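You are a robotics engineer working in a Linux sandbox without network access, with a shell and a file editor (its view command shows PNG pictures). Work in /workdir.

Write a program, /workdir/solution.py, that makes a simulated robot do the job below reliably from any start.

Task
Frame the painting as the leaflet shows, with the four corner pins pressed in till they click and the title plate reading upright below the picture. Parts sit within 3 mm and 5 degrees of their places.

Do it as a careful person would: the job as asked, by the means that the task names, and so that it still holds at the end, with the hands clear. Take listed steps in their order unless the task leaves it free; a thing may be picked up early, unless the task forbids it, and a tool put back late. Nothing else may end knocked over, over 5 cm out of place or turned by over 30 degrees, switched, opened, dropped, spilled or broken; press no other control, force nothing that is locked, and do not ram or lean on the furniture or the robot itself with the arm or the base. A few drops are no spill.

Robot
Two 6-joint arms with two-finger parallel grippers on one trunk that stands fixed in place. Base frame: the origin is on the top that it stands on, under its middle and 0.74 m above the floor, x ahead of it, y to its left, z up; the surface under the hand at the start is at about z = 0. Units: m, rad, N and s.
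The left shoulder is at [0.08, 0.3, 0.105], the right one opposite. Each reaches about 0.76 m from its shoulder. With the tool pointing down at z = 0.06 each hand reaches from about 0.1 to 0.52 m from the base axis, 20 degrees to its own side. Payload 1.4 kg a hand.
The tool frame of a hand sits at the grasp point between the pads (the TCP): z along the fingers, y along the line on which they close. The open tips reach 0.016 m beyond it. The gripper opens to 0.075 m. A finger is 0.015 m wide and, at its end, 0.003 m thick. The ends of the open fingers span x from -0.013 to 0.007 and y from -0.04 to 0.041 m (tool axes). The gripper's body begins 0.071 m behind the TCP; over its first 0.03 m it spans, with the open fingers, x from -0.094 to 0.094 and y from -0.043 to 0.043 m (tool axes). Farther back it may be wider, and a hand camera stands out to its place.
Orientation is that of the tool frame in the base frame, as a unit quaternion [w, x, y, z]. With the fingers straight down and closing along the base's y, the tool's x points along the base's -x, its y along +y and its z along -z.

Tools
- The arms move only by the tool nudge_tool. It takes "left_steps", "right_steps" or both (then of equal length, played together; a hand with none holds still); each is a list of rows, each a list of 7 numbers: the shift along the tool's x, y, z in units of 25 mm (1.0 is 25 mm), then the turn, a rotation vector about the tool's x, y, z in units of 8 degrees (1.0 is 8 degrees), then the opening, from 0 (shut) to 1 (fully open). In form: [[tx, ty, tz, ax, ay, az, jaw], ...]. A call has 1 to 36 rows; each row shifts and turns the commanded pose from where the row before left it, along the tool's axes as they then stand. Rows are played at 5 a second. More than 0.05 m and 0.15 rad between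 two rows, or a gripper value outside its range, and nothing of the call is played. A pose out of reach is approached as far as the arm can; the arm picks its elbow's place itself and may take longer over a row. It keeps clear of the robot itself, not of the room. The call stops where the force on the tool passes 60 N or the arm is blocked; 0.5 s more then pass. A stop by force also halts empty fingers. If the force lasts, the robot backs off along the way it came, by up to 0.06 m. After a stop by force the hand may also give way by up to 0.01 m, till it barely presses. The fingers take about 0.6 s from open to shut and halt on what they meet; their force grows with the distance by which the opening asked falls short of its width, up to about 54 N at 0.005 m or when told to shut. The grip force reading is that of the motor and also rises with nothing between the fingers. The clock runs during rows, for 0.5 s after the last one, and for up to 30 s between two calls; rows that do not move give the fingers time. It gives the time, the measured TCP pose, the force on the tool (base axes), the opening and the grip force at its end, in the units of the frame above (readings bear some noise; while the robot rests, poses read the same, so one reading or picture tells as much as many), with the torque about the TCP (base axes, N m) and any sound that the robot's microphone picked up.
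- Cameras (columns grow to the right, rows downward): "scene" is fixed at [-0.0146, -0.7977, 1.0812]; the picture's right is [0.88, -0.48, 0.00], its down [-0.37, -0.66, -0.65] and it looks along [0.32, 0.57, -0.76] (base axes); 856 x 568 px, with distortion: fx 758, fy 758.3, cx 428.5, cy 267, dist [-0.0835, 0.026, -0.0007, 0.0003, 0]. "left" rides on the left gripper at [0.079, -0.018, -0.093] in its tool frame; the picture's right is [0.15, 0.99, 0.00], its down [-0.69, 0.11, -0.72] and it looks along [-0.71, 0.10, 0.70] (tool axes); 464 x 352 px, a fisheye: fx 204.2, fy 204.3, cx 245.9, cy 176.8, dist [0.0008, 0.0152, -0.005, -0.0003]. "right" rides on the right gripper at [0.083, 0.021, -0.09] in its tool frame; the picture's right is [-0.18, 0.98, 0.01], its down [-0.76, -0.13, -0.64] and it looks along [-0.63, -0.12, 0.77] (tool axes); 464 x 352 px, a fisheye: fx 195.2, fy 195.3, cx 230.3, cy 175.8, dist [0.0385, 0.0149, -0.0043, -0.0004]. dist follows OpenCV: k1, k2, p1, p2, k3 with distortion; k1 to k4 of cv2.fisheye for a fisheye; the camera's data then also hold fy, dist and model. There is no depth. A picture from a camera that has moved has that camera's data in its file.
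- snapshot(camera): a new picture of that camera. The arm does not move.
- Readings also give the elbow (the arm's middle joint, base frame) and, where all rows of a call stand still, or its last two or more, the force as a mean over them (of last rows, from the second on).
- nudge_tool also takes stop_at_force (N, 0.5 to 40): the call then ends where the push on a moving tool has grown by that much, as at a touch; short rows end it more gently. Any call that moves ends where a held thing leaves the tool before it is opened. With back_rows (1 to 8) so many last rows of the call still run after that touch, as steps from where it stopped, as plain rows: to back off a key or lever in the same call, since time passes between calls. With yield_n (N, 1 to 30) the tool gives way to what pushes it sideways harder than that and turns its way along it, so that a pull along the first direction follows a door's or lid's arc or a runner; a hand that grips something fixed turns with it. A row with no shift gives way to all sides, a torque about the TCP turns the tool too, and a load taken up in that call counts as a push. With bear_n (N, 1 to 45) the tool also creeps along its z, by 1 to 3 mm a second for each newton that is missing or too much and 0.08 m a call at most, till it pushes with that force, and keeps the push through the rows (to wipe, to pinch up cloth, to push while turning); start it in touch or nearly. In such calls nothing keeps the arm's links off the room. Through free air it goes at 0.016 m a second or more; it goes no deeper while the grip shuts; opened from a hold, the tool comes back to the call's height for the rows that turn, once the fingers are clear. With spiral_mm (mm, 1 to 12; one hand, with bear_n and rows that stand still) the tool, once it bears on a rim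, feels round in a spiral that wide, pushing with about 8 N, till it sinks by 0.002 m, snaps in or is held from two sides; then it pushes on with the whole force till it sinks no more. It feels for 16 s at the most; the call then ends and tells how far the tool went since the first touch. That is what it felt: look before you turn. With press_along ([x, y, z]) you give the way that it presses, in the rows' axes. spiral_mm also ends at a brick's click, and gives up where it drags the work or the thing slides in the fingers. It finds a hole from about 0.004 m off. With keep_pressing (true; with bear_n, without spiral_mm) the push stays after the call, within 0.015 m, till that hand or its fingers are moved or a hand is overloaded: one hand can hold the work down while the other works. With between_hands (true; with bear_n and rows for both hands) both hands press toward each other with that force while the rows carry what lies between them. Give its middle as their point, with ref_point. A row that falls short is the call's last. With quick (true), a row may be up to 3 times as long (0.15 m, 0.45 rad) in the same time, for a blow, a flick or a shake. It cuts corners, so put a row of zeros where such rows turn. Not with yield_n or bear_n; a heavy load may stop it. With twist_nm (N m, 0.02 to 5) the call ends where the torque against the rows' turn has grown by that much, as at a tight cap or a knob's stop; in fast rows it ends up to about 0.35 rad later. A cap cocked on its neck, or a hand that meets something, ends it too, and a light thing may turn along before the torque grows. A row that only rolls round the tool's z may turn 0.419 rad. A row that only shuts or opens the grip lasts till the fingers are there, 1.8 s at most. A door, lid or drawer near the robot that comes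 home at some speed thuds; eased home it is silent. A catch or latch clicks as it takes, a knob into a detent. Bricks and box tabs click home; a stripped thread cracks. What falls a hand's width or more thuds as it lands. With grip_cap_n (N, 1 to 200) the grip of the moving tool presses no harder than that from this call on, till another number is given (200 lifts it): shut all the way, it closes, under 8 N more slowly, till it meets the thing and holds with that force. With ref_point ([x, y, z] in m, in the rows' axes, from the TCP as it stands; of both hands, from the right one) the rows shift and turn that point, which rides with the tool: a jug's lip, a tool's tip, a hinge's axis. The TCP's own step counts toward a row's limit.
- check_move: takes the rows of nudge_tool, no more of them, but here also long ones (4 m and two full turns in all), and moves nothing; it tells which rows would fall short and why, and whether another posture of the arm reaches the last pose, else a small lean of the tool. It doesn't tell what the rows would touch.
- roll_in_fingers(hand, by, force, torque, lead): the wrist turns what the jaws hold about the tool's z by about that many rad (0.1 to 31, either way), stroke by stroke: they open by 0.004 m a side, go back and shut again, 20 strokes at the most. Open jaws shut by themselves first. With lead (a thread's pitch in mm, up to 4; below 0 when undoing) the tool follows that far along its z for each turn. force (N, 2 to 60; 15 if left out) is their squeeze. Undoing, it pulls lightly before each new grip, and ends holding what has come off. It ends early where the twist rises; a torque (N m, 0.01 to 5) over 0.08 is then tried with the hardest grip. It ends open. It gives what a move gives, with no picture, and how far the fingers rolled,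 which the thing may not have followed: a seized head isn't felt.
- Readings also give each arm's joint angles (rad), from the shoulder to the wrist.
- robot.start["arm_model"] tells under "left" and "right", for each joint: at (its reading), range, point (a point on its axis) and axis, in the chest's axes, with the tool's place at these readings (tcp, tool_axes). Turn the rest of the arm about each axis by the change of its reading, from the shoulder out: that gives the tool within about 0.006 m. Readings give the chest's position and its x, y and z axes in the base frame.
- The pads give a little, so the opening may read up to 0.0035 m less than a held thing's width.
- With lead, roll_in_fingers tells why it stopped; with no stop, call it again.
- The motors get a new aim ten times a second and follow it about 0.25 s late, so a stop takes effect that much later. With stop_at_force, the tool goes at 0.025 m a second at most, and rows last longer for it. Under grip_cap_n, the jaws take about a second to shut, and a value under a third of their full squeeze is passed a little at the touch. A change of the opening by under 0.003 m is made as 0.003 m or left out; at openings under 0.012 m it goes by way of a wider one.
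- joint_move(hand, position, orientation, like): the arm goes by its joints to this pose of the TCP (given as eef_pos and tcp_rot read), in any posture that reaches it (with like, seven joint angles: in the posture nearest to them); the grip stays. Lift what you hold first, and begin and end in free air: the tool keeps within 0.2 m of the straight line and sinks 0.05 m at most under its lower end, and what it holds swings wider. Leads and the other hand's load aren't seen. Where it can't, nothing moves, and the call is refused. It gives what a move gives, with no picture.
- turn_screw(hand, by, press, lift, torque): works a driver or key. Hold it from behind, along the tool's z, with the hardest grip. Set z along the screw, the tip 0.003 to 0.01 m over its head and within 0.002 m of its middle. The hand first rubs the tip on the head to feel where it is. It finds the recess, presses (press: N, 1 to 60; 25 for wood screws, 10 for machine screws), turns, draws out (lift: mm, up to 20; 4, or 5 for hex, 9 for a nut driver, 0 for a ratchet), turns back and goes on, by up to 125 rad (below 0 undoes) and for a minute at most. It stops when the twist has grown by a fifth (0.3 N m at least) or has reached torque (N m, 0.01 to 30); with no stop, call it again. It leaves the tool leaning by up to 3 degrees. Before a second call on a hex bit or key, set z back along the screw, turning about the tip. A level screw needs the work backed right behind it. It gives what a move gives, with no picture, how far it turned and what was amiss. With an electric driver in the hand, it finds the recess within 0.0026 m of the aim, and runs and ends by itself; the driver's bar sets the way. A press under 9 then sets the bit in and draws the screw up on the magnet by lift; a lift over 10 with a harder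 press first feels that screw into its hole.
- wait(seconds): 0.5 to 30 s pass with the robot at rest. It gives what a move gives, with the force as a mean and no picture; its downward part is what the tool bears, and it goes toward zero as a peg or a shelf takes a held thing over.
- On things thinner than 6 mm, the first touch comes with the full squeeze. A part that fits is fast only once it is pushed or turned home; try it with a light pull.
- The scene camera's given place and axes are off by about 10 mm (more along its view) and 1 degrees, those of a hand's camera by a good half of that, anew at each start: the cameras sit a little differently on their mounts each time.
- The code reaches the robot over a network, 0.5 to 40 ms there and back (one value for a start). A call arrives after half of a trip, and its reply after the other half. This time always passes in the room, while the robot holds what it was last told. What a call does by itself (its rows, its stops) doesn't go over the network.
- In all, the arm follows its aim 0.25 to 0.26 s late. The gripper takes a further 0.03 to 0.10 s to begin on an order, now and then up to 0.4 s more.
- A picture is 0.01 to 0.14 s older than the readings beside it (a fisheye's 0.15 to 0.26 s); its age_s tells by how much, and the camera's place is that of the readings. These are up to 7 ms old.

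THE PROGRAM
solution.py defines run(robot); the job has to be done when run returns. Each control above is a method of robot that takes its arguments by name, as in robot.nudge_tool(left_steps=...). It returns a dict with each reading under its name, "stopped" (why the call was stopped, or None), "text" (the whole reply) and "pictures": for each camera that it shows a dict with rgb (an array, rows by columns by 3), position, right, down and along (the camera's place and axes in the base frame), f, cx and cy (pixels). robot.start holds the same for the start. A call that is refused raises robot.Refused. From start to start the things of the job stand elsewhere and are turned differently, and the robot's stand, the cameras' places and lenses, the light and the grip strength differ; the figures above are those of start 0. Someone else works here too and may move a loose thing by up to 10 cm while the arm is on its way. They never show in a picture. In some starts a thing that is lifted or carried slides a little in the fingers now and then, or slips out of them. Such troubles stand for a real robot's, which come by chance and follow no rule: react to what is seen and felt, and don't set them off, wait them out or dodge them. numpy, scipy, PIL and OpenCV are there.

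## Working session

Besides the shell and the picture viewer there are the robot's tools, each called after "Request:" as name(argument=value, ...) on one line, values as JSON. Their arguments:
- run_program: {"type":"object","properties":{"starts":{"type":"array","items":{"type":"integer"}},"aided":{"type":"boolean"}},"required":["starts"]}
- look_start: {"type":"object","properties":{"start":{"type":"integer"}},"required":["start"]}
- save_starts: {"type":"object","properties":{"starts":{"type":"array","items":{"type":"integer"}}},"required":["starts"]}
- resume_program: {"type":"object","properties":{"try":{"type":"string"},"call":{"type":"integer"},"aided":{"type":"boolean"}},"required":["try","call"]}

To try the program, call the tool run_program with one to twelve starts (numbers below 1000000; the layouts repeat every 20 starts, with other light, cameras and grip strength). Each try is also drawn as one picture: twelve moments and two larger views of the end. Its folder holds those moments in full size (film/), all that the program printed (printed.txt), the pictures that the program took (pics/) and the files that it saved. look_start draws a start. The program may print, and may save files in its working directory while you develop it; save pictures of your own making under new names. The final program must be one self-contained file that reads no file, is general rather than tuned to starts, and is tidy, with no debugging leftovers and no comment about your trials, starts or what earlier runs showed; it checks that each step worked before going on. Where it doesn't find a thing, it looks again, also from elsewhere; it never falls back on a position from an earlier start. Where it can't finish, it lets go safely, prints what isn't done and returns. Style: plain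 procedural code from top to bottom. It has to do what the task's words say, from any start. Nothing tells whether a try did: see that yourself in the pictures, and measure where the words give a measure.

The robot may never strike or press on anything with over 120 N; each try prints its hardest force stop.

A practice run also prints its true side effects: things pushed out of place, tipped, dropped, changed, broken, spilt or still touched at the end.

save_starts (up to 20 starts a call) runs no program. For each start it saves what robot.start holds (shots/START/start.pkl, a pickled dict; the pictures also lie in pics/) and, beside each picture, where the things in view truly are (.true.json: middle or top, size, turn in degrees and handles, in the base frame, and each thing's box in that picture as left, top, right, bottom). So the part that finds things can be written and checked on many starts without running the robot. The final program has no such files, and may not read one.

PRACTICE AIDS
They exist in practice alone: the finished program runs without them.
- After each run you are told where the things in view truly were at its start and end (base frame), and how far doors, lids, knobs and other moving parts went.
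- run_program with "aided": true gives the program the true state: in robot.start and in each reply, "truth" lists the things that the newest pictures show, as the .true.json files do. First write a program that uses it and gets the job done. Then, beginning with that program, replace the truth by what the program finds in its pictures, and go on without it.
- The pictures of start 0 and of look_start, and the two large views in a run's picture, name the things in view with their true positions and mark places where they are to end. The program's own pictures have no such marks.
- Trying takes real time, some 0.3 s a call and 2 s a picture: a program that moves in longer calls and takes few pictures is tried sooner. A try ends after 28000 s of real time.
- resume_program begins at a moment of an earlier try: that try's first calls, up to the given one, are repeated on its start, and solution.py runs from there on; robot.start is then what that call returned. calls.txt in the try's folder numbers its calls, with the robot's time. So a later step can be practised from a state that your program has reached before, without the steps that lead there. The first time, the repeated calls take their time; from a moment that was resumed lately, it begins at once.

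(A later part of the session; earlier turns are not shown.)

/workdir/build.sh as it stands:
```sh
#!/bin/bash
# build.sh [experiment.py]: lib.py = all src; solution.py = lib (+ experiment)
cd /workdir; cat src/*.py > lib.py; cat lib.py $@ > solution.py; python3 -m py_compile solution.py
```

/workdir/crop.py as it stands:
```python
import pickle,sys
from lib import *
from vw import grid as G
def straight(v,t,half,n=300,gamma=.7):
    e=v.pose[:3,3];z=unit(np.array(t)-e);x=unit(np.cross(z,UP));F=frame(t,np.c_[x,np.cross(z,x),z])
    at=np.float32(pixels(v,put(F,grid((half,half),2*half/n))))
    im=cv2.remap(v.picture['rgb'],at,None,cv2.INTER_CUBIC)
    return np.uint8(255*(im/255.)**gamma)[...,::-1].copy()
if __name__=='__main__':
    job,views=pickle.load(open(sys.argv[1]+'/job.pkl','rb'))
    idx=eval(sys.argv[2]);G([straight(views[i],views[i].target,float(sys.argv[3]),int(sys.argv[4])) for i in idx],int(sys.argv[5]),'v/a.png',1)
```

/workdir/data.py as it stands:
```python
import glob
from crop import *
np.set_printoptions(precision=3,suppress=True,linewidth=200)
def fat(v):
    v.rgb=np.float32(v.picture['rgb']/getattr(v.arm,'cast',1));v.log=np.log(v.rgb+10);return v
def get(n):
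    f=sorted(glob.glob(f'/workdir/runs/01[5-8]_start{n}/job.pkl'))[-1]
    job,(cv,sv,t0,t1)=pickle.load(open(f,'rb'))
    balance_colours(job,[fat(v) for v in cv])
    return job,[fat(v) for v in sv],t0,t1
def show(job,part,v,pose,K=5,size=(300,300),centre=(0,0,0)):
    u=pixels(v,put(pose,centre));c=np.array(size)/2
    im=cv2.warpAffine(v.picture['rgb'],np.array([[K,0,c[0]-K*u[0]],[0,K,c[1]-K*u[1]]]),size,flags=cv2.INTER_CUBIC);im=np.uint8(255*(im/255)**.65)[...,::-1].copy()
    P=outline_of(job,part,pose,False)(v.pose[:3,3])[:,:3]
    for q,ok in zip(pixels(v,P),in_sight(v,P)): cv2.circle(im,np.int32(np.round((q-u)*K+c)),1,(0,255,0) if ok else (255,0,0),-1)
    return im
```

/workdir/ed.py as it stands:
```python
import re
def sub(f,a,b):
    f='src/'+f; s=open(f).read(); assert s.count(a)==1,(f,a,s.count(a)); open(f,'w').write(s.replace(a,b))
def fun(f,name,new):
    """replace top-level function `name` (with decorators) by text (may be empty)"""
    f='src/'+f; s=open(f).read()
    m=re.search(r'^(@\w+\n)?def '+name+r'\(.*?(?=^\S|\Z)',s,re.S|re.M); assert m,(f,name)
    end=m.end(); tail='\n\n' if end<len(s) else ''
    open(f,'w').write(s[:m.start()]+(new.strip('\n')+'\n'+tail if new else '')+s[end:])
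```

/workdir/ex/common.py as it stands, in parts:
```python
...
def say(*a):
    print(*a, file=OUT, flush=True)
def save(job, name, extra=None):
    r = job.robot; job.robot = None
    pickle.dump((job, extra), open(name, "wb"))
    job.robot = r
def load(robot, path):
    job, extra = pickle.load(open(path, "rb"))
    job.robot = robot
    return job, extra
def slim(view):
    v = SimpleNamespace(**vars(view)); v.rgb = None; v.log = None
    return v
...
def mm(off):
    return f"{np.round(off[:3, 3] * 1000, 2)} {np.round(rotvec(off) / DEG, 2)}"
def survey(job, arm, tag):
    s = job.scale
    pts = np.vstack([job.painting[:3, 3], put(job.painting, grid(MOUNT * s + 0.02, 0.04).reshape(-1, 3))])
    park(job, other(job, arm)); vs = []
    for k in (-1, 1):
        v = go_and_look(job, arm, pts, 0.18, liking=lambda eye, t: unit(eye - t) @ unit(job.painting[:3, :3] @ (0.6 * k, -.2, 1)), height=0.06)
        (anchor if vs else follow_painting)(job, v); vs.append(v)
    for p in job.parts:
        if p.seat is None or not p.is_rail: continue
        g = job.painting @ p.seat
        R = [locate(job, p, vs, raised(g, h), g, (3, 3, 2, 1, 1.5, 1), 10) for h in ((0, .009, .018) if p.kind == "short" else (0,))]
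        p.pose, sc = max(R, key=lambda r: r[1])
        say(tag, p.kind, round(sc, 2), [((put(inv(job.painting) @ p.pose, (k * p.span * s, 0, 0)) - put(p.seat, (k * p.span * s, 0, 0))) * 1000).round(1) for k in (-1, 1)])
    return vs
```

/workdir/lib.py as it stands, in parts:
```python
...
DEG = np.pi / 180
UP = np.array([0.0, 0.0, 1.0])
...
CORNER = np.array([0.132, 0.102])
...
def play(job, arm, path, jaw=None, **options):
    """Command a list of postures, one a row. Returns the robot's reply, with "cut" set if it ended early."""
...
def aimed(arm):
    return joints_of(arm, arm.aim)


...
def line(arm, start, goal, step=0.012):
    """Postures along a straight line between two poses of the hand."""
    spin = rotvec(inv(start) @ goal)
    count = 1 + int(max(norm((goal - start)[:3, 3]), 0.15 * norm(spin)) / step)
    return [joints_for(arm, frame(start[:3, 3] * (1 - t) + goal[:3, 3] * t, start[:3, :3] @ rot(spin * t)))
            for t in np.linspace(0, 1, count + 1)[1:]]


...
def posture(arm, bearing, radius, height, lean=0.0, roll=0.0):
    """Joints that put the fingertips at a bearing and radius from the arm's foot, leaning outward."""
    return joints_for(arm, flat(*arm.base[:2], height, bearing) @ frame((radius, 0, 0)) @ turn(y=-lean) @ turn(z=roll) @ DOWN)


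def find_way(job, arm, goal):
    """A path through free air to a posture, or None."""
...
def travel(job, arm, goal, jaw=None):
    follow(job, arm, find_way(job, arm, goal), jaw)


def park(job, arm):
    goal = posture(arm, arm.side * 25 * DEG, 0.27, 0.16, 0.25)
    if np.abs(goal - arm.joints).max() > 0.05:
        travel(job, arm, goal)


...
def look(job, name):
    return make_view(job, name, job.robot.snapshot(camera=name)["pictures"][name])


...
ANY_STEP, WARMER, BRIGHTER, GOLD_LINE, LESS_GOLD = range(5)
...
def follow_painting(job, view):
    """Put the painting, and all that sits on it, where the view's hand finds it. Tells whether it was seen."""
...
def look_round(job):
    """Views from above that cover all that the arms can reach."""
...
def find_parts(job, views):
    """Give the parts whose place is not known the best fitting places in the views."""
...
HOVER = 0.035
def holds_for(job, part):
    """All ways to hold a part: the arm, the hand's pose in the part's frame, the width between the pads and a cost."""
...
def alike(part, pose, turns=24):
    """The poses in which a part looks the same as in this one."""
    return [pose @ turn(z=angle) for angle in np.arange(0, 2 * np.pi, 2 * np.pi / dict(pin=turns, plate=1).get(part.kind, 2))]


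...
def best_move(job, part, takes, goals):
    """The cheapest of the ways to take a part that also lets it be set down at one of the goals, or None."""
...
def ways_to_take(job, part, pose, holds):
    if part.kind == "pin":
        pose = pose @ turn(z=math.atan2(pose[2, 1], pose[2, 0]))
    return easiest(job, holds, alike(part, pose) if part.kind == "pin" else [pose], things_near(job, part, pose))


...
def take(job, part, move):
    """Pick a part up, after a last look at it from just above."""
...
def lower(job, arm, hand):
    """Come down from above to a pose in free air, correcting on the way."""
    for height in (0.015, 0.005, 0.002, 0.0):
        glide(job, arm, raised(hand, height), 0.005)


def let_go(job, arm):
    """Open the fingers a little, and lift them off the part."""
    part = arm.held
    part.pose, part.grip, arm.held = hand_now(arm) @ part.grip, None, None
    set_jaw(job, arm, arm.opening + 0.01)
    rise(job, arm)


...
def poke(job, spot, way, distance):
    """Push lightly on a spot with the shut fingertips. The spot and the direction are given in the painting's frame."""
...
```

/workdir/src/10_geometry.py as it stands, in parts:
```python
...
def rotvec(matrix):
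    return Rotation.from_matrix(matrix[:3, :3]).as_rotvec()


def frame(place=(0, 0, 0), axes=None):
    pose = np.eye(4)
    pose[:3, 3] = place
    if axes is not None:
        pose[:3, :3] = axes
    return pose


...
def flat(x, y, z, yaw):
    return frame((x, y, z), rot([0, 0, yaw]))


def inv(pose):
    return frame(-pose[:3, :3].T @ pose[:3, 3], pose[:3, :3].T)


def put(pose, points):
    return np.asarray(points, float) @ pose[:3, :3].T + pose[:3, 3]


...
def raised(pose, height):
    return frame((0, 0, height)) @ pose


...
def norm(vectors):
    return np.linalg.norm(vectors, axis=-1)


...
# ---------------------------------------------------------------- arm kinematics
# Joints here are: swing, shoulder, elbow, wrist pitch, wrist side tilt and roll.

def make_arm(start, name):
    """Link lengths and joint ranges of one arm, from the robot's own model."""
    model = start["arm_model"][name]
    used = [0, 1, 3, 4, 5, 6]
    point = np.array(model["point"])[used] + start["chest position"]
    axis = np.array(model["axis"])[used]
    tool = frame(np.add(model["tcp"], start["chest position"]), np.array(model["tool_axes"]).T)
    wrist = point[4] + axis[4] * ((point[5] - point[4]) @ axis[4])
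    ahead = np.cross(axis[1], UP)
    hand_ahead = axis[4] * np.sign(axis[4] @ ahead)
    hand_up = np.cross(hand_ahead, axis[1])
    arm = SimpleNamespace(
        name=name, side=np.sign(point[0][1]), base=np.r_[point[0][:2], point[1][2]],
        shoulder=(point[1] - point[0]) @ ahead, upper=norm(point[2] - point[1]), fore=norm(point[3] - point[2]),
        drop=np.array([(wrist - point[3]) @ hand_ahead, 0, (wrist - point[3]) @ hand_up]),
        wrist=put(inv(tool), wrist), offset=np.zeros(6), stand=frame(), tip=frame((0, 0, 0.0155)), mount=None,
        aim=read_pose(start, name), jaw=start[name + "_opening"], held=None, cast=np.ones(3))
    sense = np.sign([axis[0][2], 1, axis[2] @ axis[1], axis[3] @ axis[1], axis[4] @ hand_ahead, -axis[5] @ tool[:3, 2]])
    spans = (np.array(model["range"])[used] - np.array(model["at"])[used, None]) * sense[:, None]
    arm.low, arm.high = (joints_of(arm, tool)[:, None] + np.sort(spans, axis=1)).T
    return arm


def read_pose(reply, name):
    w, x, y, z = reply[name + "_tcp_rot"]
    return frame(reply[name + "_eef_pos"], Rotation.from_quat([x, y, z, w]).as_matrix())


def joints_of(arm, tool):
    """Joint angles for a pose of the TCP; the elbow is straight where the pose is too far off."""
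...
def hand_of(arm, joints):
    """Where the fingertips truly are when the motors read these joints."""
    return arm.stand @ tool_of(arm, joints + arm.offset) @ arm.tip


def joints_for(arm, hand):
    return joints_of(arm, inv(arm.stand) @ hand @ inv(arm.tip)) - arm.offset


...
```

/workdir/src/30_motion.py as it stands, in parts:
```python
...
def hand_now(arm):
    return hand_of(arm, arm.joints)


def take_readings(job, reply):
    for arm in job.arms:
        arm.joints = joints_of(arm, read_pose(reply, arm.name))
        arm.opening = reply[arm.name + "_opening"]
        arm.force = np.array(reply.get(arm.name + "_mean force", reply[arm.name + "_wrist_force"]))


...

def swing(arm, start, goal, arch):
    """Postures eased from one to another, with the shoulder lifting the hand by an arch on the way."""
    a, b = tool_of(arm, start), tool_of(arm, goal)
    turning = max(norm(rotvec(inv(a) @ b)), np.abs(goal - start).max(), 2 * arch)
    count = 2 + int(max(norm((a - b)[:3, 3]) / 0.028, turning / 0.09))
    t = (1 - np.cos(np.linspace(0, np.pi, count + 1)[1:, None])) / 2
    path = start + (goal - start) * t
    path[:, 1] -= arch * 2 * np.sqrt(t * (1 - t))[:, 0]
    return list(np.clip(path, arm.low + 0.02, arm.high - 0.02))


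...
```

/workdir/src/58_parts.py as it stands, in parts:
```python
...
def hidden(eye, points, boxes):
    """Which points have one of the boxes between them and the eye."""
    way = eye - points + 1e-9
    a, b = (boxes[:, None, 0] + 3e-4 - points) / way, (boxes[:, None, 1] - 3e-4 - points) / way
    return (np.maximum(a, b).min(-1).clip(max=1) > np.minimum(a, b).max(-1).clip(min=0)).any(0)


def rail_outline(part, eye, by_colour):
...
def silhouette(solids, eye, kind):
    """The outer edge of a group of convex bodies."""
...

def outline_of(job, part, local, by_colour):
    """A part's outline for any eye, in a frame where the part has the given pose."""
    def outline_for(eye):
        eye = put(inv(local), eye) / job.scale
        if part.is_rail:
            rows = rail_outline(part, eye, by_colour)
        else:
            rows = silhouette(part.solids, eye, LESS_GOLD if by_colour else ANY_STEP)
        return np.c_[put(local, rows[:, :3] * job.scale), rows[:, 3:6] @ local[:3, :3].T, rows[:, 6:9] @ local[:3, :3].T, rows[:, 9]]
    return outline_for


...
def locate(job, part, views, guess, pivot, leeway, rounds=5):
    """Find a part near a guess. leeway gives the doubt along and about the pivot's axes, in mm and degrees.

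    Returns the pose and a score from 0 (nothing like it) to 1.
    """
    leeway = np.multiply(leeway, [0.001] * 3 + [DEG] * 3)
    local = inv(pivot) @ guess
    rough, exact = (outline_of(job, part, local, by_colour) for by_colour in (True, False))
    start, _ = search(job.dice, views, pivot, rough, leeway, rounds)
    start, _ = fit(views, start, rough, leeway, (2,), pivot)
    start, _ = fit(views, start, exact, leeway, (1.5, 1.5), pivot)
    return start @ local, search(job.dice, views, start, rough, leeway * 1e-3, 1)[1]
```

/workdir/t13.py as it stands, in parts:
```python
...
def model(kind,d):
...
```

View /workdir/v/a.png

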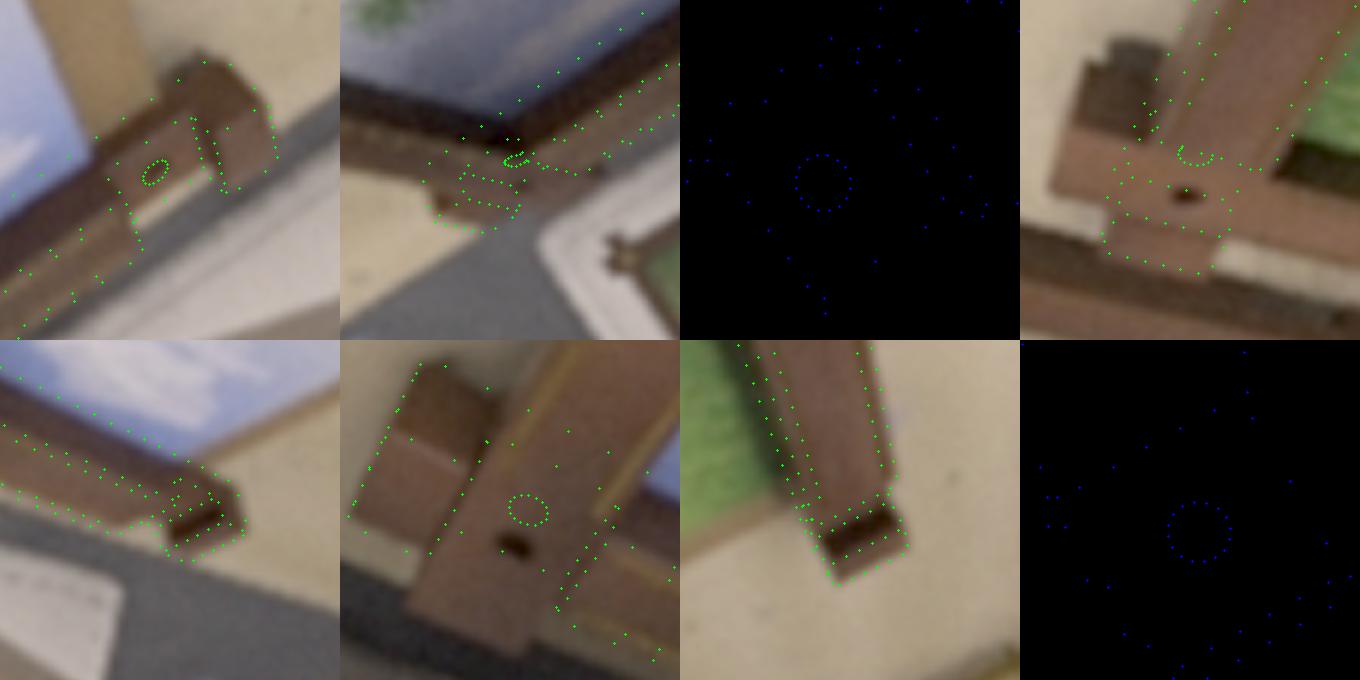

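```bash
cd /workdir && python3 - <<'E'
from ed import *
fun('58_parts.py','outline_of','''
def outline_of(job, part, local, by_colour, pose=None):
    """A part's outline for any eye, in a frame where the part has the local pose, less what rails hide of it at a pose."""
    rails = [rail for rail in job.parts if rail.is_rail and rail is not part and rail.pose is not None and pose is not None]

    def outline_for(eye):
        eye = put(inv(local), eye) / job.scale
        if part.is_rail:
            rows = rail_outline(part, eye, by_colour)
        else:
            rows = silhouette(part.solids, eye, LESS_GOLD if by_colour else ANY_STEP)
        for rail in rails:
            there = put(inv(rail.pose) @ pose, np.vstack([eye, rows[:, :3]]) * job.scale) / job.scale
            rows = rows[~hidden(there[0], there[1:], rail.boxes)]
        return np.c_[put(local, rows[:, :3] * job.scale), rows[:, 3:6] @ local[:3, :3].T, rows[:, 6:9] @ local[:3, :3].T, rows[:, 9]]
    return outline_for
''')
sub('58_parts.py','outline_of(job, part, local, by_colour) for','outline_of(job, part, local, by_colour, guess) for')
E
sed -i 's/(0.6 \* k, -.2, 1)/(0.4 * k, 0, 1)/; s/pts, 0.18, liking/pts, 0.21, liking/' ex/common.py
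cat > ex/rail5.py <<'E'

def main(robot):
    job, _ = load(robot, "/workdir/runs/023_start2/job.pkl"); s = job.scale
    part = [p for p in job.parts[2:4] if p.seat is None][0]
    seat = flat(-CORNER[0] * s, 0, 0, np.pi / 2)
    move = best_move(job, part, ways_to_take(job, part, part.pose, holds_for(job, part)), alike(part, job.painting @ frame((-0.005, -0.005, 0.018 * s + 0.0015)) @ seat))
    arm = move.hold.arm; take(job, part, move); goal = inv(job.painting) @ move.goal
    travel(job, arm, joints_for(arm, raised(move.goal @ inv(part.grip), HOVER)))
    say(follow_painting(job, look(job, arm.name)), mm(inv(job.board) @ job.painting))
    lower(job, arm, job.painting @ goal @ inv(part.grip))
    let_go(job, arm); part.seat = seat
    survey(job, job.arms[0], "placed")
    poke(job, put(inv(job.painting) @ part.pose, (-.13 * s, 0, .004)), (0, 1, 0), 0.0075)
    survey(job, job.arms[0], "y")
    poke(job, put(inv(job.painting) @ part.pose, (0, .012 * s, .003)), (1, 0, 0), 0.008)
    vs = survey(job, job.arms[0], "x")
    for p in job.parts[5:]: p.pose = None
    vs = look_round(job); find_parts(job, vs)
    for p in job.parts[5:]: say(None if p.pose is None else (p.pose[:3, 3], p.pose[:3, 2], p.score))
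    save(job, "job.pkl", [slim(v) for v in vs])
E
./build.sh ex/common.py ex/rail5.py
```

```text
(no output)
```

Request:
resume_program(try="023_start2", call=179, aided=true)

```text
start 2: the program ran to its end; ended at 459 s after 70 calls; force stops 0; side effects: none; picture: runs/024_start2/film.png
truly, at the start (base frame, m): drilled frame rail middle [0.421, 0.276, 0.012], turned 174.0 degrees; long frame rail middle [0.412, 0.228, 0.012], turned 170.0 degrees; short frame rail middle [0.232, -0.174, 0.012], turned -9.0 degrees; short frame rail middle [0.365, -0.277, 0.012], turned 175.0 degrees; title plate middle [0.316, 0.34, 0.011], turned -10.0 degrees; corner pin middle [0.22, -0.387, 0.011], turned 140.0 degrees; corner pin middle [0.42, -0.403, 0.011], turned -23.0 degrees; corner pin middle [0.445, -0.323, 0.011], turned 137.0 degrees; corner pin middle [0.235, -0.348, 0.011], turned 42.0 degrees; framing board middle [0.392, -0.001, 0.015], turned -96.0 degrees; mounted painting middle [0.392, -0.001, 0.009], turned -96.0 degrees; framing leaflet middle [0.66, -0.031, 0.122], turned -96.0 degrees
truly, at the end (base frame, m): drilled frame rail middle [0.308, 0.005, 0.02], turned 81.0 degrees; long frame rail middle [0.496, -0.024, 0.02], turned 81.0 degrees; short frame rail middle [0.421, 0.113, 0.024], turned -9.0 degrees; short frame rail middle [0.384, -0.131, 0.02], turned 171.0 degrees; title plate middle [0.317, 0.34, 0.011], turned -10.0 degrees; corner pin middle [0.17, -0.48, 0.008], turned -118.0 degrees; corner pin middle [0.402, -0.4, 0.011], turned -113.0 degrees; corner pin middle [0.443, -0.328, 0.011], turned -133.0 degrees; corner pin middle [0.225, -0.351, 0.011], turned 131.0 degrees; mounted painting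 middle [0.403, -0.006, 0.009], turned -98.0 degrees; framing board middle [0.393, -0.001, 0.015], turned -96.0 degrees; framing leaflet middle [0.66, -0.031, 0.122], turned -96.0 degrees
```

```bash
cd /workdir && R=$(ls -d runs/* | tail -1); cat $R/out.txt; tail -1 $R/calls.txt
```

```text
take short score 0.86 shift [-2.5152  4.022  -2.9827]
  miss [ 0.8249  4.2191 -1.4494] [ 1.1 -8.  -0.2]
  miss [ 0.7753 -0.2705  0.3204] [ 1.5 -7.8  0.5]
  miss [ 0.0939 -2.6062  3.327 ] [ 0.2 -0.2 -0.2]
  opening 0.0215 0.022217734063403792 [-0.1309 -2.8053  3.1111]
  opening 0.0215 [ 0.4  2.1 -2.4]
True [ 0.61  9.07 -1.5 ] [ 0.    0.   -1.62]
placed long 0.64 [array([-0.3,  1.2,  0.3]), array([-0.3,  1.3, -1.9])]
placed long 0.76 [array([-0.6, -1.6, -0.3]), array([-0.6, -1.4, -1.1])]
placed short 0.67 [array([ 0.3, -0.1, -2. ]), array([-1. , -0.1, -0. ])]
placed short 0.75 [array([ 0.1, -0.1,  3.2]), array([ 0.4, -0.1,  5.4])]
  poke left [-0.24  0.24 -0.94] [-0.66  0.66  0.34] [-2.5 -3.5 -0.3]
y long 0.77 [array([-0.4,  1.3, -0.8]), array([-0.4,  1.7, -1.6])]
y long 0.84 [array([ 1. , -0.8,  0.9]), array([ 1. , -1.2, -1.6])]
y short 0.7 [array([ 0.7,  0.8, -1.4]), array([ 0.7,  0.8, -1.3])]
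y short 0.82 [array([-1.2, -0. ,  3.5]), array([-0.3, -0. ,  5.1])]
  poke left [ 0.17 -0.   -0.98] [ 0.98 -0.    0.17] [-4.1 -0.7 -1.2]
x long 0.71 [array([ 4.4,  1.7, -0.4]), array([ 4.4,  0.5, -1.4])]
x long 0.79 [array([ 2.9, -0.8, -0.9]), array([ 2.9, -1.2,  0.4])]
x short 0.72 [array([ 3.9, -1.1, -1.7]), array([ 4.2, -1.1, -0.5])]
x short 0.79 [array([1.1, 0.1, 3.5]), array([2.1, 0.1, 4.1])]
(array([ 0.1726, -0.4848,  0.0099]), array([ 0.8576, -0.5142, -0.0115]), np.float64(0.8977421506002103))
(array([ 0.3932, -0.4009,  0.012 ]), array([-0.9217,  0.3859,  0.0398]), np.float64(0.8911903802898249))
(array([ 0.2205, -0.3574,  0.0122]), array([-0.7631, -0.637 ,  0.1094]), np.float64(0.8818620001638056))
(array([ 0.4505, -0.3356,  0.0133]), array([ 0.7563, -0.6499,  0.0745]), np.float64(0.8757134262742775))
249 459.2 s snapshot
```

```bash
cd /workdir
cat > ex/ramp.py <<'E'

def main(robot):
    job, _ = load(robot, "/workdir/runs/024_start2/job.pkl"); s = job.scale
    part = [p for p in job.parts[2:4] if p.seat[0, 3] < 0][0]
    poke(job, put(inv(job.painting) @ part.pose, (0, -.012 * s, .004)), (-1, 0, 0), 0.006)
    vs = survey(job, job.arms[0], "x")
    arm = job.arms[1]; park(job, job.arms[0])
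    travel(job, arm, posture(arm, 0.5, 0.4, 0.1, 0.1) + [0, 0, 0, 0, 0.6, 0])
    q = aimed(arm); L = []
    for d in np.r_[np.arange(0, 3, .08), np.arange(3, 0, -.08)]:
        r = play(job, arm, [q + d * DEG * np.array([1, -1, 1, -1, 1, 1])])
        L.append(np.r_[d, (arm.joints - q) / DEG * [1, -1, 1, -1, 1, 1]])
    np.save("ramp.npy", L)
    save(job, "job.pkl", [slim(v) for v in vs])
E
./build.sh ex/common.py ex/ramp.py
```

```text
(no output)
```

Request:
resume_program(try="024_start2", call=249, aided=true)

```text
start 2: the program ran to its end; ended at 548 s after 91 calls; force stops 0; side effects: none; picture: runs/025_start2/film.png
truly, at the start (base frame, m): drilled frame rail middle [0.421, 0.276, 0.012], turned 174.0 degrees; long frame rail middle [0.412, 0.228, 0.012], turned 170.0 degrees; short frame rail middle [0.232, -0.174, 0.012], turned -9.0 degrees; short frame rail middle [0.365, -0.277, 0.012], turned 175.0 degrees; title plate middle [0.316, 0.34, 0.011], turned -10.0 degrees; corner pin middle [0.22, -0.387, 0.011], turned 140.0 degrees; corner pin middle [0.42, -0.403, 0.011], turned -23.0 degrees; corner pin middle [0.445, -0.323, 0.011], turned 137.0 degrees; corner pin middle [0.235, -0.348, 0.011], turned 42.0 degrees; framing board middle [0.392, -0.001, 0.015], turned -96.0 degrees; mounted painting middle [0.392, -0.001, 0.009], turned -96.0 degrees; framing leaflet middle [0.66, -0.031, 0.122], turned -96.0 degrees
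truly, at the end (base frame, m): drilled frame rail middle [0.308, 0.005, 0.02], turned 81.0 degrees; long frame rail middle [0.496, -0.024, 0.02], turned 81.0 degrees; short frame rail middle [0.421, 0.113, 0.024], turned -9.0 degrees; short frame rail middle [0.384, -0.131, 0.02], turned 171.0 degrees; title plate middle [0.317, 0.34, 0.011], turned -10.0 degrees; corner pin middle [0.17, -0.48, 0.008], turned -118.0 degrees; mounted painting middle [0.403, -0.006, 0.009], turned -98.0 degrees; framing board middle [0.393, -0.001, 0.015], turned -96.0 degrees; framing leaflet middle [0.66, -0.031, 0.122], turned -96.0 degrees
```

```bash
cd /workdir && R=$(ls -d runs/* | tail -1); cat $R/out.txt; tail -1 $R/calls.txt; python3 - <<E
import numpy as np,cv2
L=np.load('$R/ramp.npy');im=np.full((660,990,3),255,np.uint8)
for j in range(6):
    o=np.array([j%3*330+30,j//3*330+290]);P=np.int32(o+np.c_[L[:,0],-L[:,1+j]]*85)
    cv2.line(im,o,o+[255,-255],(200,200,200));cv2.polylines(im,[P],False,(255,0,0))
    for p in P: cv2.circle(im,p,2,(0,0,255),-1)
    cv2.putText(im,'swing shoulder elbow pitch side roll'.split()[j],o-[0,250],0,.6,(0,0,0))
cv2.imwrite('v/a.png',im)
E
```

```text
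  poke left [-0.15  0.09 -0.98] [-0.85  0.49  0.17] [ 6.1  1.9 -0. ]
x long 0.81 [array([ 4.2,  1.4, -0.9]), array([ 4.2,  0.6, -1.2])]
x long 0.78 [array([ 2.4, -2. , -1.8]), array([ 2.4, -1.9, -0.2])]
x short 0.76 [array([ 3.9, -0.4, -0.7]), array([ 5. , -0.4, -1.2])]
x short 0.77 [array([1.7, 0.2, 3.2]), array([2.7, 0.2, 4.1])]
340 548.4 s nudge_tool
```

View /workdir/v/a.png

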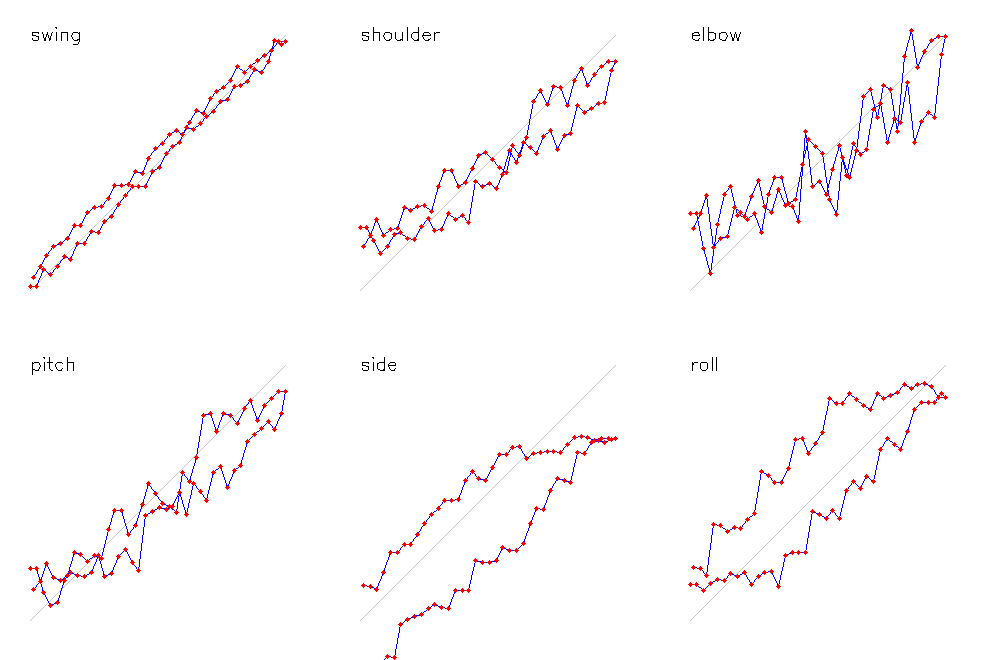

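```bash
cd /workdir && cat > ex/ramp.py <<'E'

def main(robot):
    job, _ = load(robot, "/workdir/runs/025_start2/job.pkl"); s = job.scale
    arm = job.arms[1]
    q = aimed(arm); L = []
    for d in np.r_[np.arange(0, 3, .08), np.arange(3, 0, -.08)]:
        r = play(job, arm, [q + d * DEG * np.array([1, -1, 1, -1, 1, 1])])
        L.append(np.r_[d, arm.joints, np.array(r["right_joint angles"])[[0, 1, 3, 4, 5, 6]], aimed(arm)])
    np.save("ramp.npy", L)
E
./build.sh ex/common.py ex/ramp.py
```

```text
(no output)
```

Request:
resume_program(try="025_start2", call=340)

```text
start 2: the program ran to its end; ended at 603 s after 76 calls; force stops 0; side effects: none; picture: runs/026_start2/film.png
truly, at the start (base frame, m): drilled frame rail middle [0.421, 0.276, 0.012], turned 174.0 degrees; long frame rail middle [0.412, 0.228, 0.012], turned 170.0 degrees; short frame rail middle [0.232, -0.174, 0.012], turned -9.0 degrees; short frame rail middle [0.365, -0.277, 0.012], turned 175.0 degrees; title plate middle [0.316, 0.34, 0.011], turned -10.0 degrees; corner pin middle [0.22, -0.387, 0.011], turned 140.0 degrees; corner pin middle [0.42, -0.403, 0.011], turned -23.0 degrees; corner pin middle [0.445, -0.323, 0.011], turned 137.0 degrees; corner pin middle [0.235, -0.348, 0.011], turned 42.0 degrees; framing board middle [0.392, -0.001, 0.015], turned -96.0 degrees; mounted painting middle [0.392, -0.001, 0.009], turned -96.0 degrees; framing leaflet middle [0.66, -0.031, 0.122], turned -96.0 degrees
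truly, at the end (base frame, m): drilled frame rail middle [0.308, 0.005, 0.02], turned 81.0 degrees; long frame rail middle [0.496, -0.024, 0.02], turned 81.0 degrees; short frame rail middle [0.421, 0.113, 0.024], turned -9.0 degrees; short frame rail middle [0.384, -0.131, 0.02], turned 171.0 degrees; title plate middle [0.317, 0.34, 0.011], turned -10.0 degrees; corner pin middle [0.17, -0.48, 0.008], turned -118.0 degrees; corner pin middle [0.224, -0.352, 0.011], turned 131.0 degrees; mounted painting middle [0.403, -0.006, 0.009], turned -98.0 degrees; framing board middle [0.393, -0.001, 0.015], turned -96.0 degrees; framing leaflet middle [0.66, -0.031, 0.122], turned -96.0 degrees
```

```bash
cd /workdir && R=$(ls -d runs/* | tail -1); cat $R/out.txt; python3 - <<E
from data import *
L=np.load('$R/ramp.npy');im=np.full((660,990,3),255,np.uint8)
m=pickle.load(open('shots/2/start.pkl','rb'));print(m['arm_model']['right']);print(L[0])
for j in range(6):
    sg=np.sign(np.corrcoef(L[:,1+j],L[:,7+j])[0,1]);d=L[:,1+j]-sg*L[:,7+j];print(sg,d.mean().round(4),(d.std()/DEG).round(3))
    y=(sg*L[:,7+j]+d.mean()-L[0,13+j])/DEG*[1,-1,1,-1,1,1][j]
    o=np.array([j%3*330+30,j//3*330+270]);P=np.int32(o+np.c_[L[:,0],-y]*80)
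    cv2.line(im,o,o+[255,-255],(200,200,200));cv2.polylines(im,[P],False,(255,0,0))
    for p in P: cv2.circle(im,p,2,(0,0,255),-1)
    cv2.putText(im,'swing shoulder elbow pitch side roll'.split()[j],o-[0,250],0,.6,(0,0,0))
cv2.imwrite('v/a.png',im)
E
```

```text
{'at': [0.00471, 0.43459, 0.0, 1.2713, 1.42942, 1.56434, 0.0082], 'range': [[-2.58309, 3.01942], [-1.53589, 2.05949], [0.0, 0.0], [0.03491, 3.05433], [-1.53589, 1.53589], [0.03491, 3.10669], [-2.05949, 2.05949]], 'point': [[0.06, -0.3, -0.0409], [0.08, -0.2999, 0.0], [0.08, -0.2999, 0.0], [0.1911, -0.2994, 0.2395], [0.442, -0.2982, 0.266], [0.482, -0.298, 0.1922], [0.4427, -0.298, 0.1567]], 'axis': [[0.0, 0.0, 1.0], [-0.0046, 1.0, 0.0], [0.0, 0.0, 0.0], [-0.0046, 1.0, 0.0], [-0.0046, 1.0, 0.0], [-1.0, -0.0046, -0.0063], [0.0063, 0.0065, -1.0]], 'slides': [False, False, False, False, False, False, False], 'tcp': [0.3995, -0.297, 0.0254], 'tool_axes': [[-1.0, 0.0035, -0.0063], [0.0035, 1.0, 0.0065], [0.0063, 0.0065, -1.0]]}
[ 0.     0.483  0.649  0.753 -1.452  0.644  0.099  0.483  0.648  0.998  1.445  0.927 -0.098  0.481  0.657  0.743 -1.449  0.638  0.087]
1.0 0.0003 0.039
1.0 -0.0005 0.086
1.0 -0.2402 0.13
1.0 -2.9012 0.119
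-1.0 1.571 0.049
-1.0 -0.0005 0.075
```

View /workdir/v/a.png

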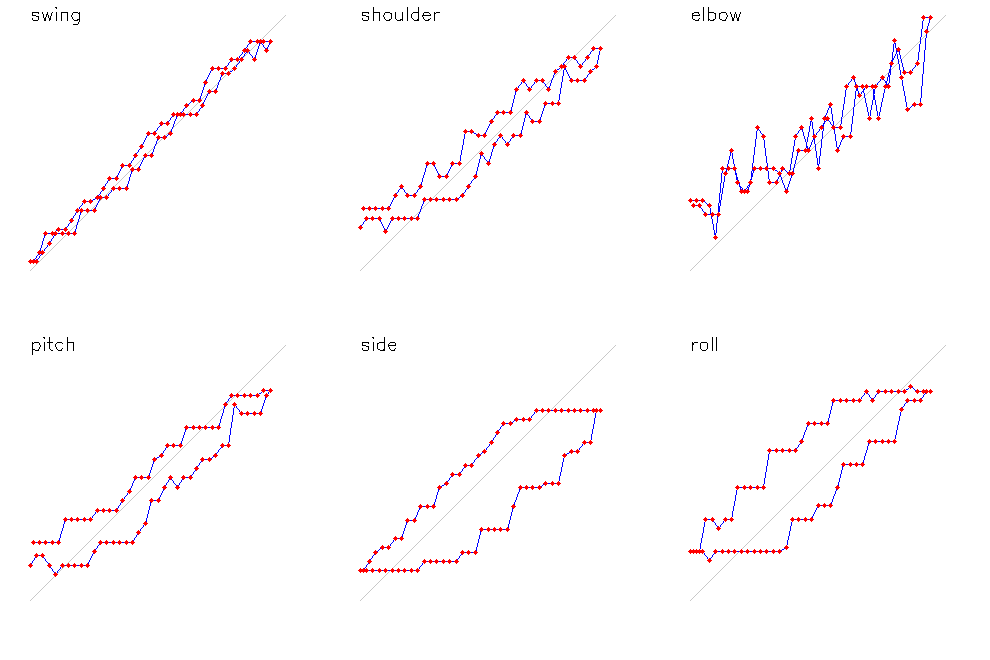

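```bash
cd /workdir && cat > ex/ramp.py <<'E'

def main(robot):
    for name, rows in (("zero", [[0] * 6 + [1]]), ("tiny", [[0.0004, 0, 0, 0, 0, 0, 1]]), ("tinyrot", [[0, 0, 0, 0, 0, 0.001, 1]]), ("tiny+zeros", [[0.0004, 0, 0, 0, 0, 0, 1]] + [[0] * 6 + [1]] * 3), ("0.3mm", [[0, 0, 0.012, 0, 0, 0, 1]]), ("wait", None)):
        R = [robot.nudge_tool(right_steps=rows) if rows else robot.wait(seconds=1) for _ in range(12)]
        P = np.array([r["right_eef_pos"] for r in R]) * 1000; Q = np.array([r["right_joint angles"] for r in R]) / DEG
        say(name, np.diff(P, axis=0).std(0), np.diff(Q, axis=0).std(0).round(2), (Q[:, 3] - Q[0, 3]).round(1))
E
./build.sh ex/common.py ex/ramp.py
```

```text
(no output)
```

Request:
resume_program(try="025_start2", call=340)

```text
start 2: the program ran to its end; ended at 617 s after 72 calls; force stops 0; side effects: none; picture: runs/027_start2/film.png
truly, at the start (base frame, m): drilled frame rail middle [0.421, 0.276, 0.012], turned 174.0 degrees; long frame rail middle [0.412, 0.228, 0.012], turned 170.0 degrees; short frame rail middle [0.232, -0.174, 0.012], turned -9.0 degrees; short frame rail middle [0.365, -0.277, 0.012], turned 175.0 degrees; title plate middle [0.316, 0.34, 0.011], turned -10.0 degrees; corner pin middle [0.22, -0.387, 0.011], turned 140.0 degrees; corner pin middle [0.42, -0.403, 0.011], turned -23.0 degrees; corner pin middle [0.445, -0.323, 0.011], turned 137.0 degrees; corner pin middle [0.235, -0.348, 0.011], turned 42.0 degrees; framing board middle [0.392, -0.001, 0.015], turned -96.0 degrees; mounted painting middle [0.392, -0.001, 0.009], turned -96.0 degrees; framing leaflet middle [0.66, -0.031, 0.122], turned -96.0 degrees
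truly, at the end (base frame, m): drilled frame rail middle [0.308, 0.005, 0.02], turned 81.0 degrees; long frame rail middle [0.496, -0.024, 0.02], turned 81.0 degrees; short frame rail middle [0.421, 0.113, 0.024], turned -9.0 degrees; short frame rail middle [0.384, -0.131, 0.02], turned 171.0 degrees; title plate middle [0.317, 0.34, 0.011], turned -10.0 degrees; corner pin middle [0.17, -0.48, 0.008], turned -118.0 degrees; mounted painting middle [0.403, -0.006, 0.009], turned -98.0 degrees; framing board middle [0.393, -0.001, 0.015], turned -96.0 degrees; framing leaflet middle [0.66, -0.031, 0.122], turned -96.0 degrees
```

```bash
cd /workdir && R=$(ls -d runs/* | tail -1); cat $R/out.txt
```

```text
zero [0. 0. 0.] [0. 0. 0. 0. 0. 0. 0.] [0. 0. 0. 0. 0. 0. 0. 0. 0. 0. 0. 0.]
tiny [0.     0.0287 0.    ] [0. 0. 0. 0. 0. 0. 0.] [0. 0. 0. 0. 0. 0. 0. 0. 0. 0. 0. 0.]
tinyrot [0.23   0.1725 0.1725] [0.   0.05 0.   0.16 0.07 0.03 0.  ] [ 0.   0.   0.   0.   0.   0.   0.   0.   0.   0.   0.  -0.6]
tiny+zeros [0. 0. 0.] [0. 0. 0. 0. 0. 0. 0.] [0. 0. 0. 0. 0. 0. 0. 0. 0. 0. 0. 0.]
0.3mm [0.2985 0.2367 0.387 ] [0.04 0.04 0.   0.12 0.08 0.   0.04] [0.  0.  0.  0.  0.  0.4 0.5 0.5 0.6 0.8 0.9 0.9]
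wait [0. 0. 0.] [0. 0. 0. 0. 0. 0. 0.] [0. 0. 0. 0. 0. 0. 0. 0. 0. 0. 0. 0.]
```

```bash
cd /workdir
python3 - <<'E'
from ed import *
sub('10_geometry.py','''    used = [0, 1, 3, 4, 5, 6]
''','')
s=open('src/10_geometry.py').read().replace('[used','[USED_JOINTS');open('src/10_geometry.py','w').write(s)
sub('10_geometry.py','''tilt and roll.

''','''tilt and roll.

USED_JOINTS = [0, 1, 3, 4, 5, 6]


''')
sub('10_geometry.py','''    sense = np.sign(''','''    arm.sense = np.sign(''')
sub('10_geometry.py','''    spans = (np.array(model["range"])[USED_JOINTS] - np.array(model["at"])[USED_JOINTS, None]) * sense[:, None]
    arm.low, arm.high = (joints_of(arm, tool)[:, None] + np.sort(spans, axis=1)).T
''','''    arm.zero = joints_of(arm, tool) - arm.sense * np.array(model["at"])[USED_JOINTS]
    arm.low, arm.high = arm.zero + np.sort(arm.sense * np.array(model["range"])[USED_JOINTS].T, axis=0)
''')
sub('30_motion.py','arm.joints = joints_of(arm, read_pose(reply, arm.name))','arm.joints = arm.zero + arm.sense * np.array(reply[arm.name + "_joint angles"])[USED_JOINTS]')
sub('30_motion.py','''def swing(arm''','''def shift(job, arm, by, step=0.012, **options):
    """Move the hand's command by a vector without turning it."""
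    start = hand_of(arm, aimed(arm))
    return play(job, arm, line(arm, start, frame(by) @ start, step), **options)


def steer(job, arm, point, target, tolerance, tries):
    """Bring a point of the hand to a target in free air, by the readings. Tells whether it got there."""
    for attempt in range(tries + 1):
        miss = target - put(hand_now(arm), point)
        if norm(miss * [1, 1, 0.5]) < tolerance:
            return True
        if attempt < tries:
            shift(job, arm, miss * (0.7 if attempt else 1), 0.006)
    return False


def swing(arm''')
E
cat >> ex/common.py <<'E'
def fixjob(job):
    for arm in job.arms:
        a = make_arm(pickle.load(open("/workdir/shots/2/start.pkl", "rb")), arm.name); arm.zero, arm.sense = a.zero, a.sense
E
cat > ex/ramp.py <<'E'

def main(robot):
    job, _ = load(robot, "/workdir/runs/025_start2/job.pkl"); fixjob(job)
    arm = job.arms[1]; say(arm.zero, job.arms[0].zero)
    for q in (posture(arm, 0.5, 0.4, 0.11, 0.1) + [0, 0, 0, 0, 0.6, 1.5], posture(arm, 0.3, 0.3, 0.11, 0.0), posture(arm, 0.7, 0.55, 0.11, 0.6), posture(arm, 0.5, 0.44, 0.11, 0.0) - [0, 0, 0, 0, 0.7, 1.5]):
        travel(job, arm, q); t = hand_of(arm, q)[:3, 3] + job.dice.normal(size=3) * 0.002
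        for h in (0.02, 0.03, 0.035):
            E = []
            for i in range(6):
                shift(job, arm, (t - UP * h - hand_now(arm)[:3, 3]) * (0.7 if i else 1), 0.006)
                e = (hand_now(arm)[:3, 3] - t + UP * h) * 1000; E.append(f"{e[0]:5.1f}{e[1]:5.1f}{e[2]:5.1f}")
            say(" |".join(E), rotvec(inv(hand_of(arm, q)) @ hand_now(arm)).round(3) / DEG)
E
./build.sh ex/common.py ex/ramp.py
```

```text
(no output)
```

Request:
resume_program(try="025_start2", call=340)

```text
start 2: the program ran to its end; ended at 608 s after 58 calls; force stops 0; side effects: none; picture: runs/028_start2/film.png
truly, at the start (base frame, m): drilled frame rail middle [0.421, 0.276, 0.012], turned 174.0 degrees; long frame rail middle [0.412, 0.228, 0.012], turned 170.0 degrees; short frame rail middle [0.232, -0.174, 0.012], turned -9.0 degrees; short frame rail middle [0.365, -0.277, 0.012], turned 175.0 degrees; title plate middle [0.316, 0.34, 0.011], turned -10.0 degrees; corner pin middle [0.22, -0.387, 0.011], turned 140.0 degrees; corner pin middle [0.42, -0.403, 0.011], turned -23.0 degrees; corner pin middle [0.445, -0.323, 0.011], turned 137.0 degrees; corner pin middle [0.235, -0.348, 0.011], turned 42.0 degrees; framing board middle [0.392, -0.001, 0.015], turned -96.0 degrees; mounted painting middle [0.392, -0.001, 0.009], turned -96.0 degrees; framing leaflet middle [0.66, -0.031, 0.122], turned -96.0 degrees
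truly, at the end (base frame, m): drilled frame rail middle [0.308, 0.005, 0.02], turned 81.0 degrees; long frame rail middle [0.496, -0.024, 0.02], turned 81.0 degrees; short frame rail middle [0.421, 0.113, 0.024], turned -9.0 degrees; short frame rail middle [0.384, -0.131, 0.02], turned 171.0 degrees; title plate middle [0.317, 0.34, 0.011], turned -10.0 degrees; corner pin middle [0.17, -0.48, 0.008], turned -118.0 degrees; corner pin middle [0.443, -0.328, 0.011], turned -133.0 degrees; corner pin middle [0.224, -0.352, 0.011], turned 131.0 degrees; framing leaflet middle [0.66, -0.031, 0.122], turned -96.0 degrees; framing board middle [0.393, -0.001, 0.015], turned -96.0 degrees; mounted painting middle [0.403, -0.006, 0.009], turned -98.0 degrees
```

```bash
cd /workdir && R=$(ls -d runs/* | tail -1); cat $R/out.txt
```

```text
[ 0.     -0.0002 -0.2402 -2.9012  1.5708 -0.    ] [-0.0001 -0.0001 -0.2402 -2.9014 -1.5708  0.0002]
 -2.2 -1.0  1.2 | -1.0 -0.4 -0.9 | -0.0 -0.4 -0.7 |  0.6 -0.1 -0.7 |  0.8  0.1 -0.1 |  0.6  0.5  0.3 [-0.0573 -0.2865  0.3438]
 -1.9 -1.0 -2.9 |  1.8  1.0  1.2 |  0.1  0.1 -0.9 |  0.1  0.1 -0.9 |  0.1  0.1 -0.9 |  0.5  0.3 -0.4 [-0.2292 -0.2865  0.4584]
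 -2.0 -1.0  0.7 | -0.2 -0.1  1.8 | -0.3 -0.1  1.9 |  0.6 -0.2  1.1 | -0.7  0.7 -0.4 |  0.4 -0.3 -1.2 [-0.4011 -0.2865  0.6303]
 -2.8  0.1  2.1 | -0.7  0.0  1.2 |  0.2  0.3  0.1 |  0.2  0.3  0.1 | -0.5  0.0 -1.0 | -0.4 -0.3 -1.0 [-0.2292  0.2865  0.0573]
 -0.1  0.1  2.5 |  1.1  0.4  0.6 | -1.2 -0.6 -1.4 | -0.8 -0.1 -1.0 |  1.5  0.5  0.3 |  0.5  0.3 -0.6 [-0.2292  0.2865  0.1146]
 -1.5 -0.4  0.6 | -0.0 -0.3 -0.3 | -0.0 -0.3 -0.3 |  0.3 -0.2  0.1 |  0.3 -0.2  0.1 |  0.7  0.3  0.3 [-0.2292  0.1719  0.1146]
 -1.9 -0.9 -5.1 |  3.3  3.4  3.9 | -2.5 -1.4 -3.3 |  2.7  1.5  4.8 | -2.9 -1.7 -5.1 |  3.9  2.5  5.3 [-0.1719 -0.5157 -0.1719]
 -4.8 -3.4 -7.3 |  3.0  3.0  4.4 | -2.2 -2.7 -4.2 |  1.6  1.9  3.1 | -0.7  0.0 -0.3 | -0.7  0.0 -0.3 [-0.2292  0.2292 -0.2865]
 -0.9 -1.6  0.8 | -0.4 -1.2  0.3 | -0.7 -0.0  0.2 | -0.7 -0.1 -0.8 |  1.2  0.0  0.6 |  0.3  0.7  0.2 [-0.2292  0.4011 -0.2865]
Traceback (most recent call last):
  File "solution.py", line 1426, in run
    main(robot)
    ~~~~^^^^^^^
  File "solution.py", line 1476, in main
    travel(job, arm, q); t = hand_of(arm, q)[:3, 3] + job.dice.normal(size=3) * 0.002
    ~~~~~~^^^^^^^^^^^^^
  File "solution.py", line 452, in travel
    follow(job, arm, find_way(job, arm, goal), jaw)
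    ~~~~~~^^^^^^^^^^^^^^^^^^^^^^^^^^^^^^^^^^^^^^^^^
  File "solution.py", line 448, in follow
    raise Trouble(f"the {arm.name} arm was held up: {reply['text'].splitlines()[-2:]}")
<run_path>.Trouble: the right arm was held up: ['chest position: [0.0001, -0.0001, 0.1049]', 'chest axes: [[1.0, 0.0, 0.0], [0.0, 1.0, 0.0], [0.0, 0.0, 1.0]]']
```

```bash
cd /workdir && tail -3 $(ls -d runs/* | tail -1)/calls.txt; cat > ex/ramp.py <<'E'

def main(robot):
    job, _ = load(robot, "/workdir/runs/025_start2/job.pkl"); fixjob(job)
    arm = job.arms[1]; A = []
    for j in range(6):
        q = aimed(arm); L = []
        for d in np.r_[np.arange(0, 2, .1), np.arange(2, -.01, -.1)]:
            r = play(job, arm, [q + d * DEG * np.eye(6)[j]])
            L.append(np.r_[d, (arm.joints - q) / DEG])
        A.append(L)
    np.save("ramp.npy", A)
    say(play(job, arm, find_way(job, arm, posture(arm, 0.5, 0.44, 0.11, 0.0) - [0, 0, 0, 0, 0.7, 1.5]))["text"][:600])
E
./build.sh ex/common.py ex/ramp.py
```

```text
396 601.7 s nudge_tool
397 602.4 s nudge_tool
398 607.5 s nudge_tool
```

Request:
resume_program(try="025_start2", call=340)

```text
start 2: the program ran to its end; ended at 731 s after 247 calls; force stops 0; side effects: none; picture: runs/029_start2/film.png
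truly, at the start (base frame, m): drilled frame rail middle [0.421, 0.276, 0.012], turned 174.0 degrees; long frame rail middle [0.412, 0.228, 0.012], turned 170.0 degrees; short frame rail middle [0.232, -0.174, 0.012], turned -9.0 degrees; short frame rail middle [0.365, -0.277, 0.012], turned 175.0 degrees; title plate middle [0.316, 0.34, 0.011], turned -10.0 degrees; corner pin middle [0.22, -0.387, 0.011], turned 140.0 degrees; corner pin middle [0.42, -0.403, 0.011], turned -23.0 degrees; corner pin middle [0.445, -0.323, 0.011], turned 137.0 degrees; corner pin middle [0.235, -0.348, 0.011], turned 42.0 degrees; framing board middle [0.392, -0.001, 0.015], turned -96.0 degrees; mounted painting middle [0.392, -0.001, 0.009], turned -96.0 degrees; framing leaflet middle [0.66, -0.031, 0.122], turned -96.0 degrees
truly, at the end (base frame, m): drilled frame rail middle [0.308, 0.005, 0.02], turned 81.0 degrees; long frame rail middle [0.496, -0.024, 0.02], turned 81.0 degrees; short frame rail middle [0.421, 0.113, 0.024], turned -9.0 degrees; short frame rail middle [0.384, -0.131, 0.02], turned 171.0 degrees; title plate middle [0.317, 0.34, 0.011], turned -10.0 degrees; corner pin middle [0.17, -0.48, 0.008], turned -118.0 degrees; corner pin middle [0.443, -0.328, 0.011], turned -133.0 degrees; corner pin middle [0.224, -0.352, 0.011], turned 131.0 degrees; framing leaflet middle [0.66, -0.031, 0.122], turned -96.0 degrees; framing board middle [0.393, -0.001, 0.015], turned -96.0 degrees; mounted painting middle [0.403, -0.006, 0.009], turned -98.0 degrees
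```

```bash
cd /workdir && R=$(ls -d runs/* | tail -1); cat $R/out.txt; python3 - <<E
from data import *
A=np.load('$R/ramp.npy');im=np.full((600,1290,3),255,np.uint8);C=[(0,0,0),(255,0,0),(0,0,255),(0,160,0),(200,0,200),(0,180,220)]
for j in range(6):
    o=np.array([j%3*430+10,j//3*300+220]);L=A[j];x=np.arange(len(L))*10
    cv2.polylines(im,[np.int32(o+np.c_[x,-L[:,0]*80])],False,(200,200,200))
    for k in range(6): cv2.polylines(im,[np.int32(o+np.c_[x,-L[:,1+k]*80])],False,C[k],1+(k==j))
    cv2.putText(im,'swing shoulder elbow pitch side roll'.split()[j],o-[0,200],0,.6,C[j])
cv2.imwrite('v/a.png',im)
E
```

```text
time_s: 730.8
left_eef_pos: [0.3035, 0.4071, 0.1714]
left_tcp_rot: [0.098, -0.238, 0.966, 0.021]
left_wrist_force: [2.1, 0.7, 1.1]
left_moment: [-0.05, 0.04, 0.08]
left_opening: 0.0745
left_gripper_force: 0.0
left_joint angles: [-0.419, -0.026, 0.0, 1.651, 1.316, 1.58, 0.063]
left_elbow: [0.0719, 0.3049, 0.3689]
right_eef_pos: [0.5427, -0.123, 0.1227]
right_tcp_rot: [0.314, 0.446, 0.83, -0.112]
right_wrist_force: [6.4, 2.5, 0.9]
right_moment: [0.08, -0.02, 0.08]
right_opening: 0.075
right_gripper_force: 0.1
right_joint angles: [0.482, 0.974, 0.0, 0.436, 1.531, 2.227, 1.4]
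right_elbow: [0.271, 
```

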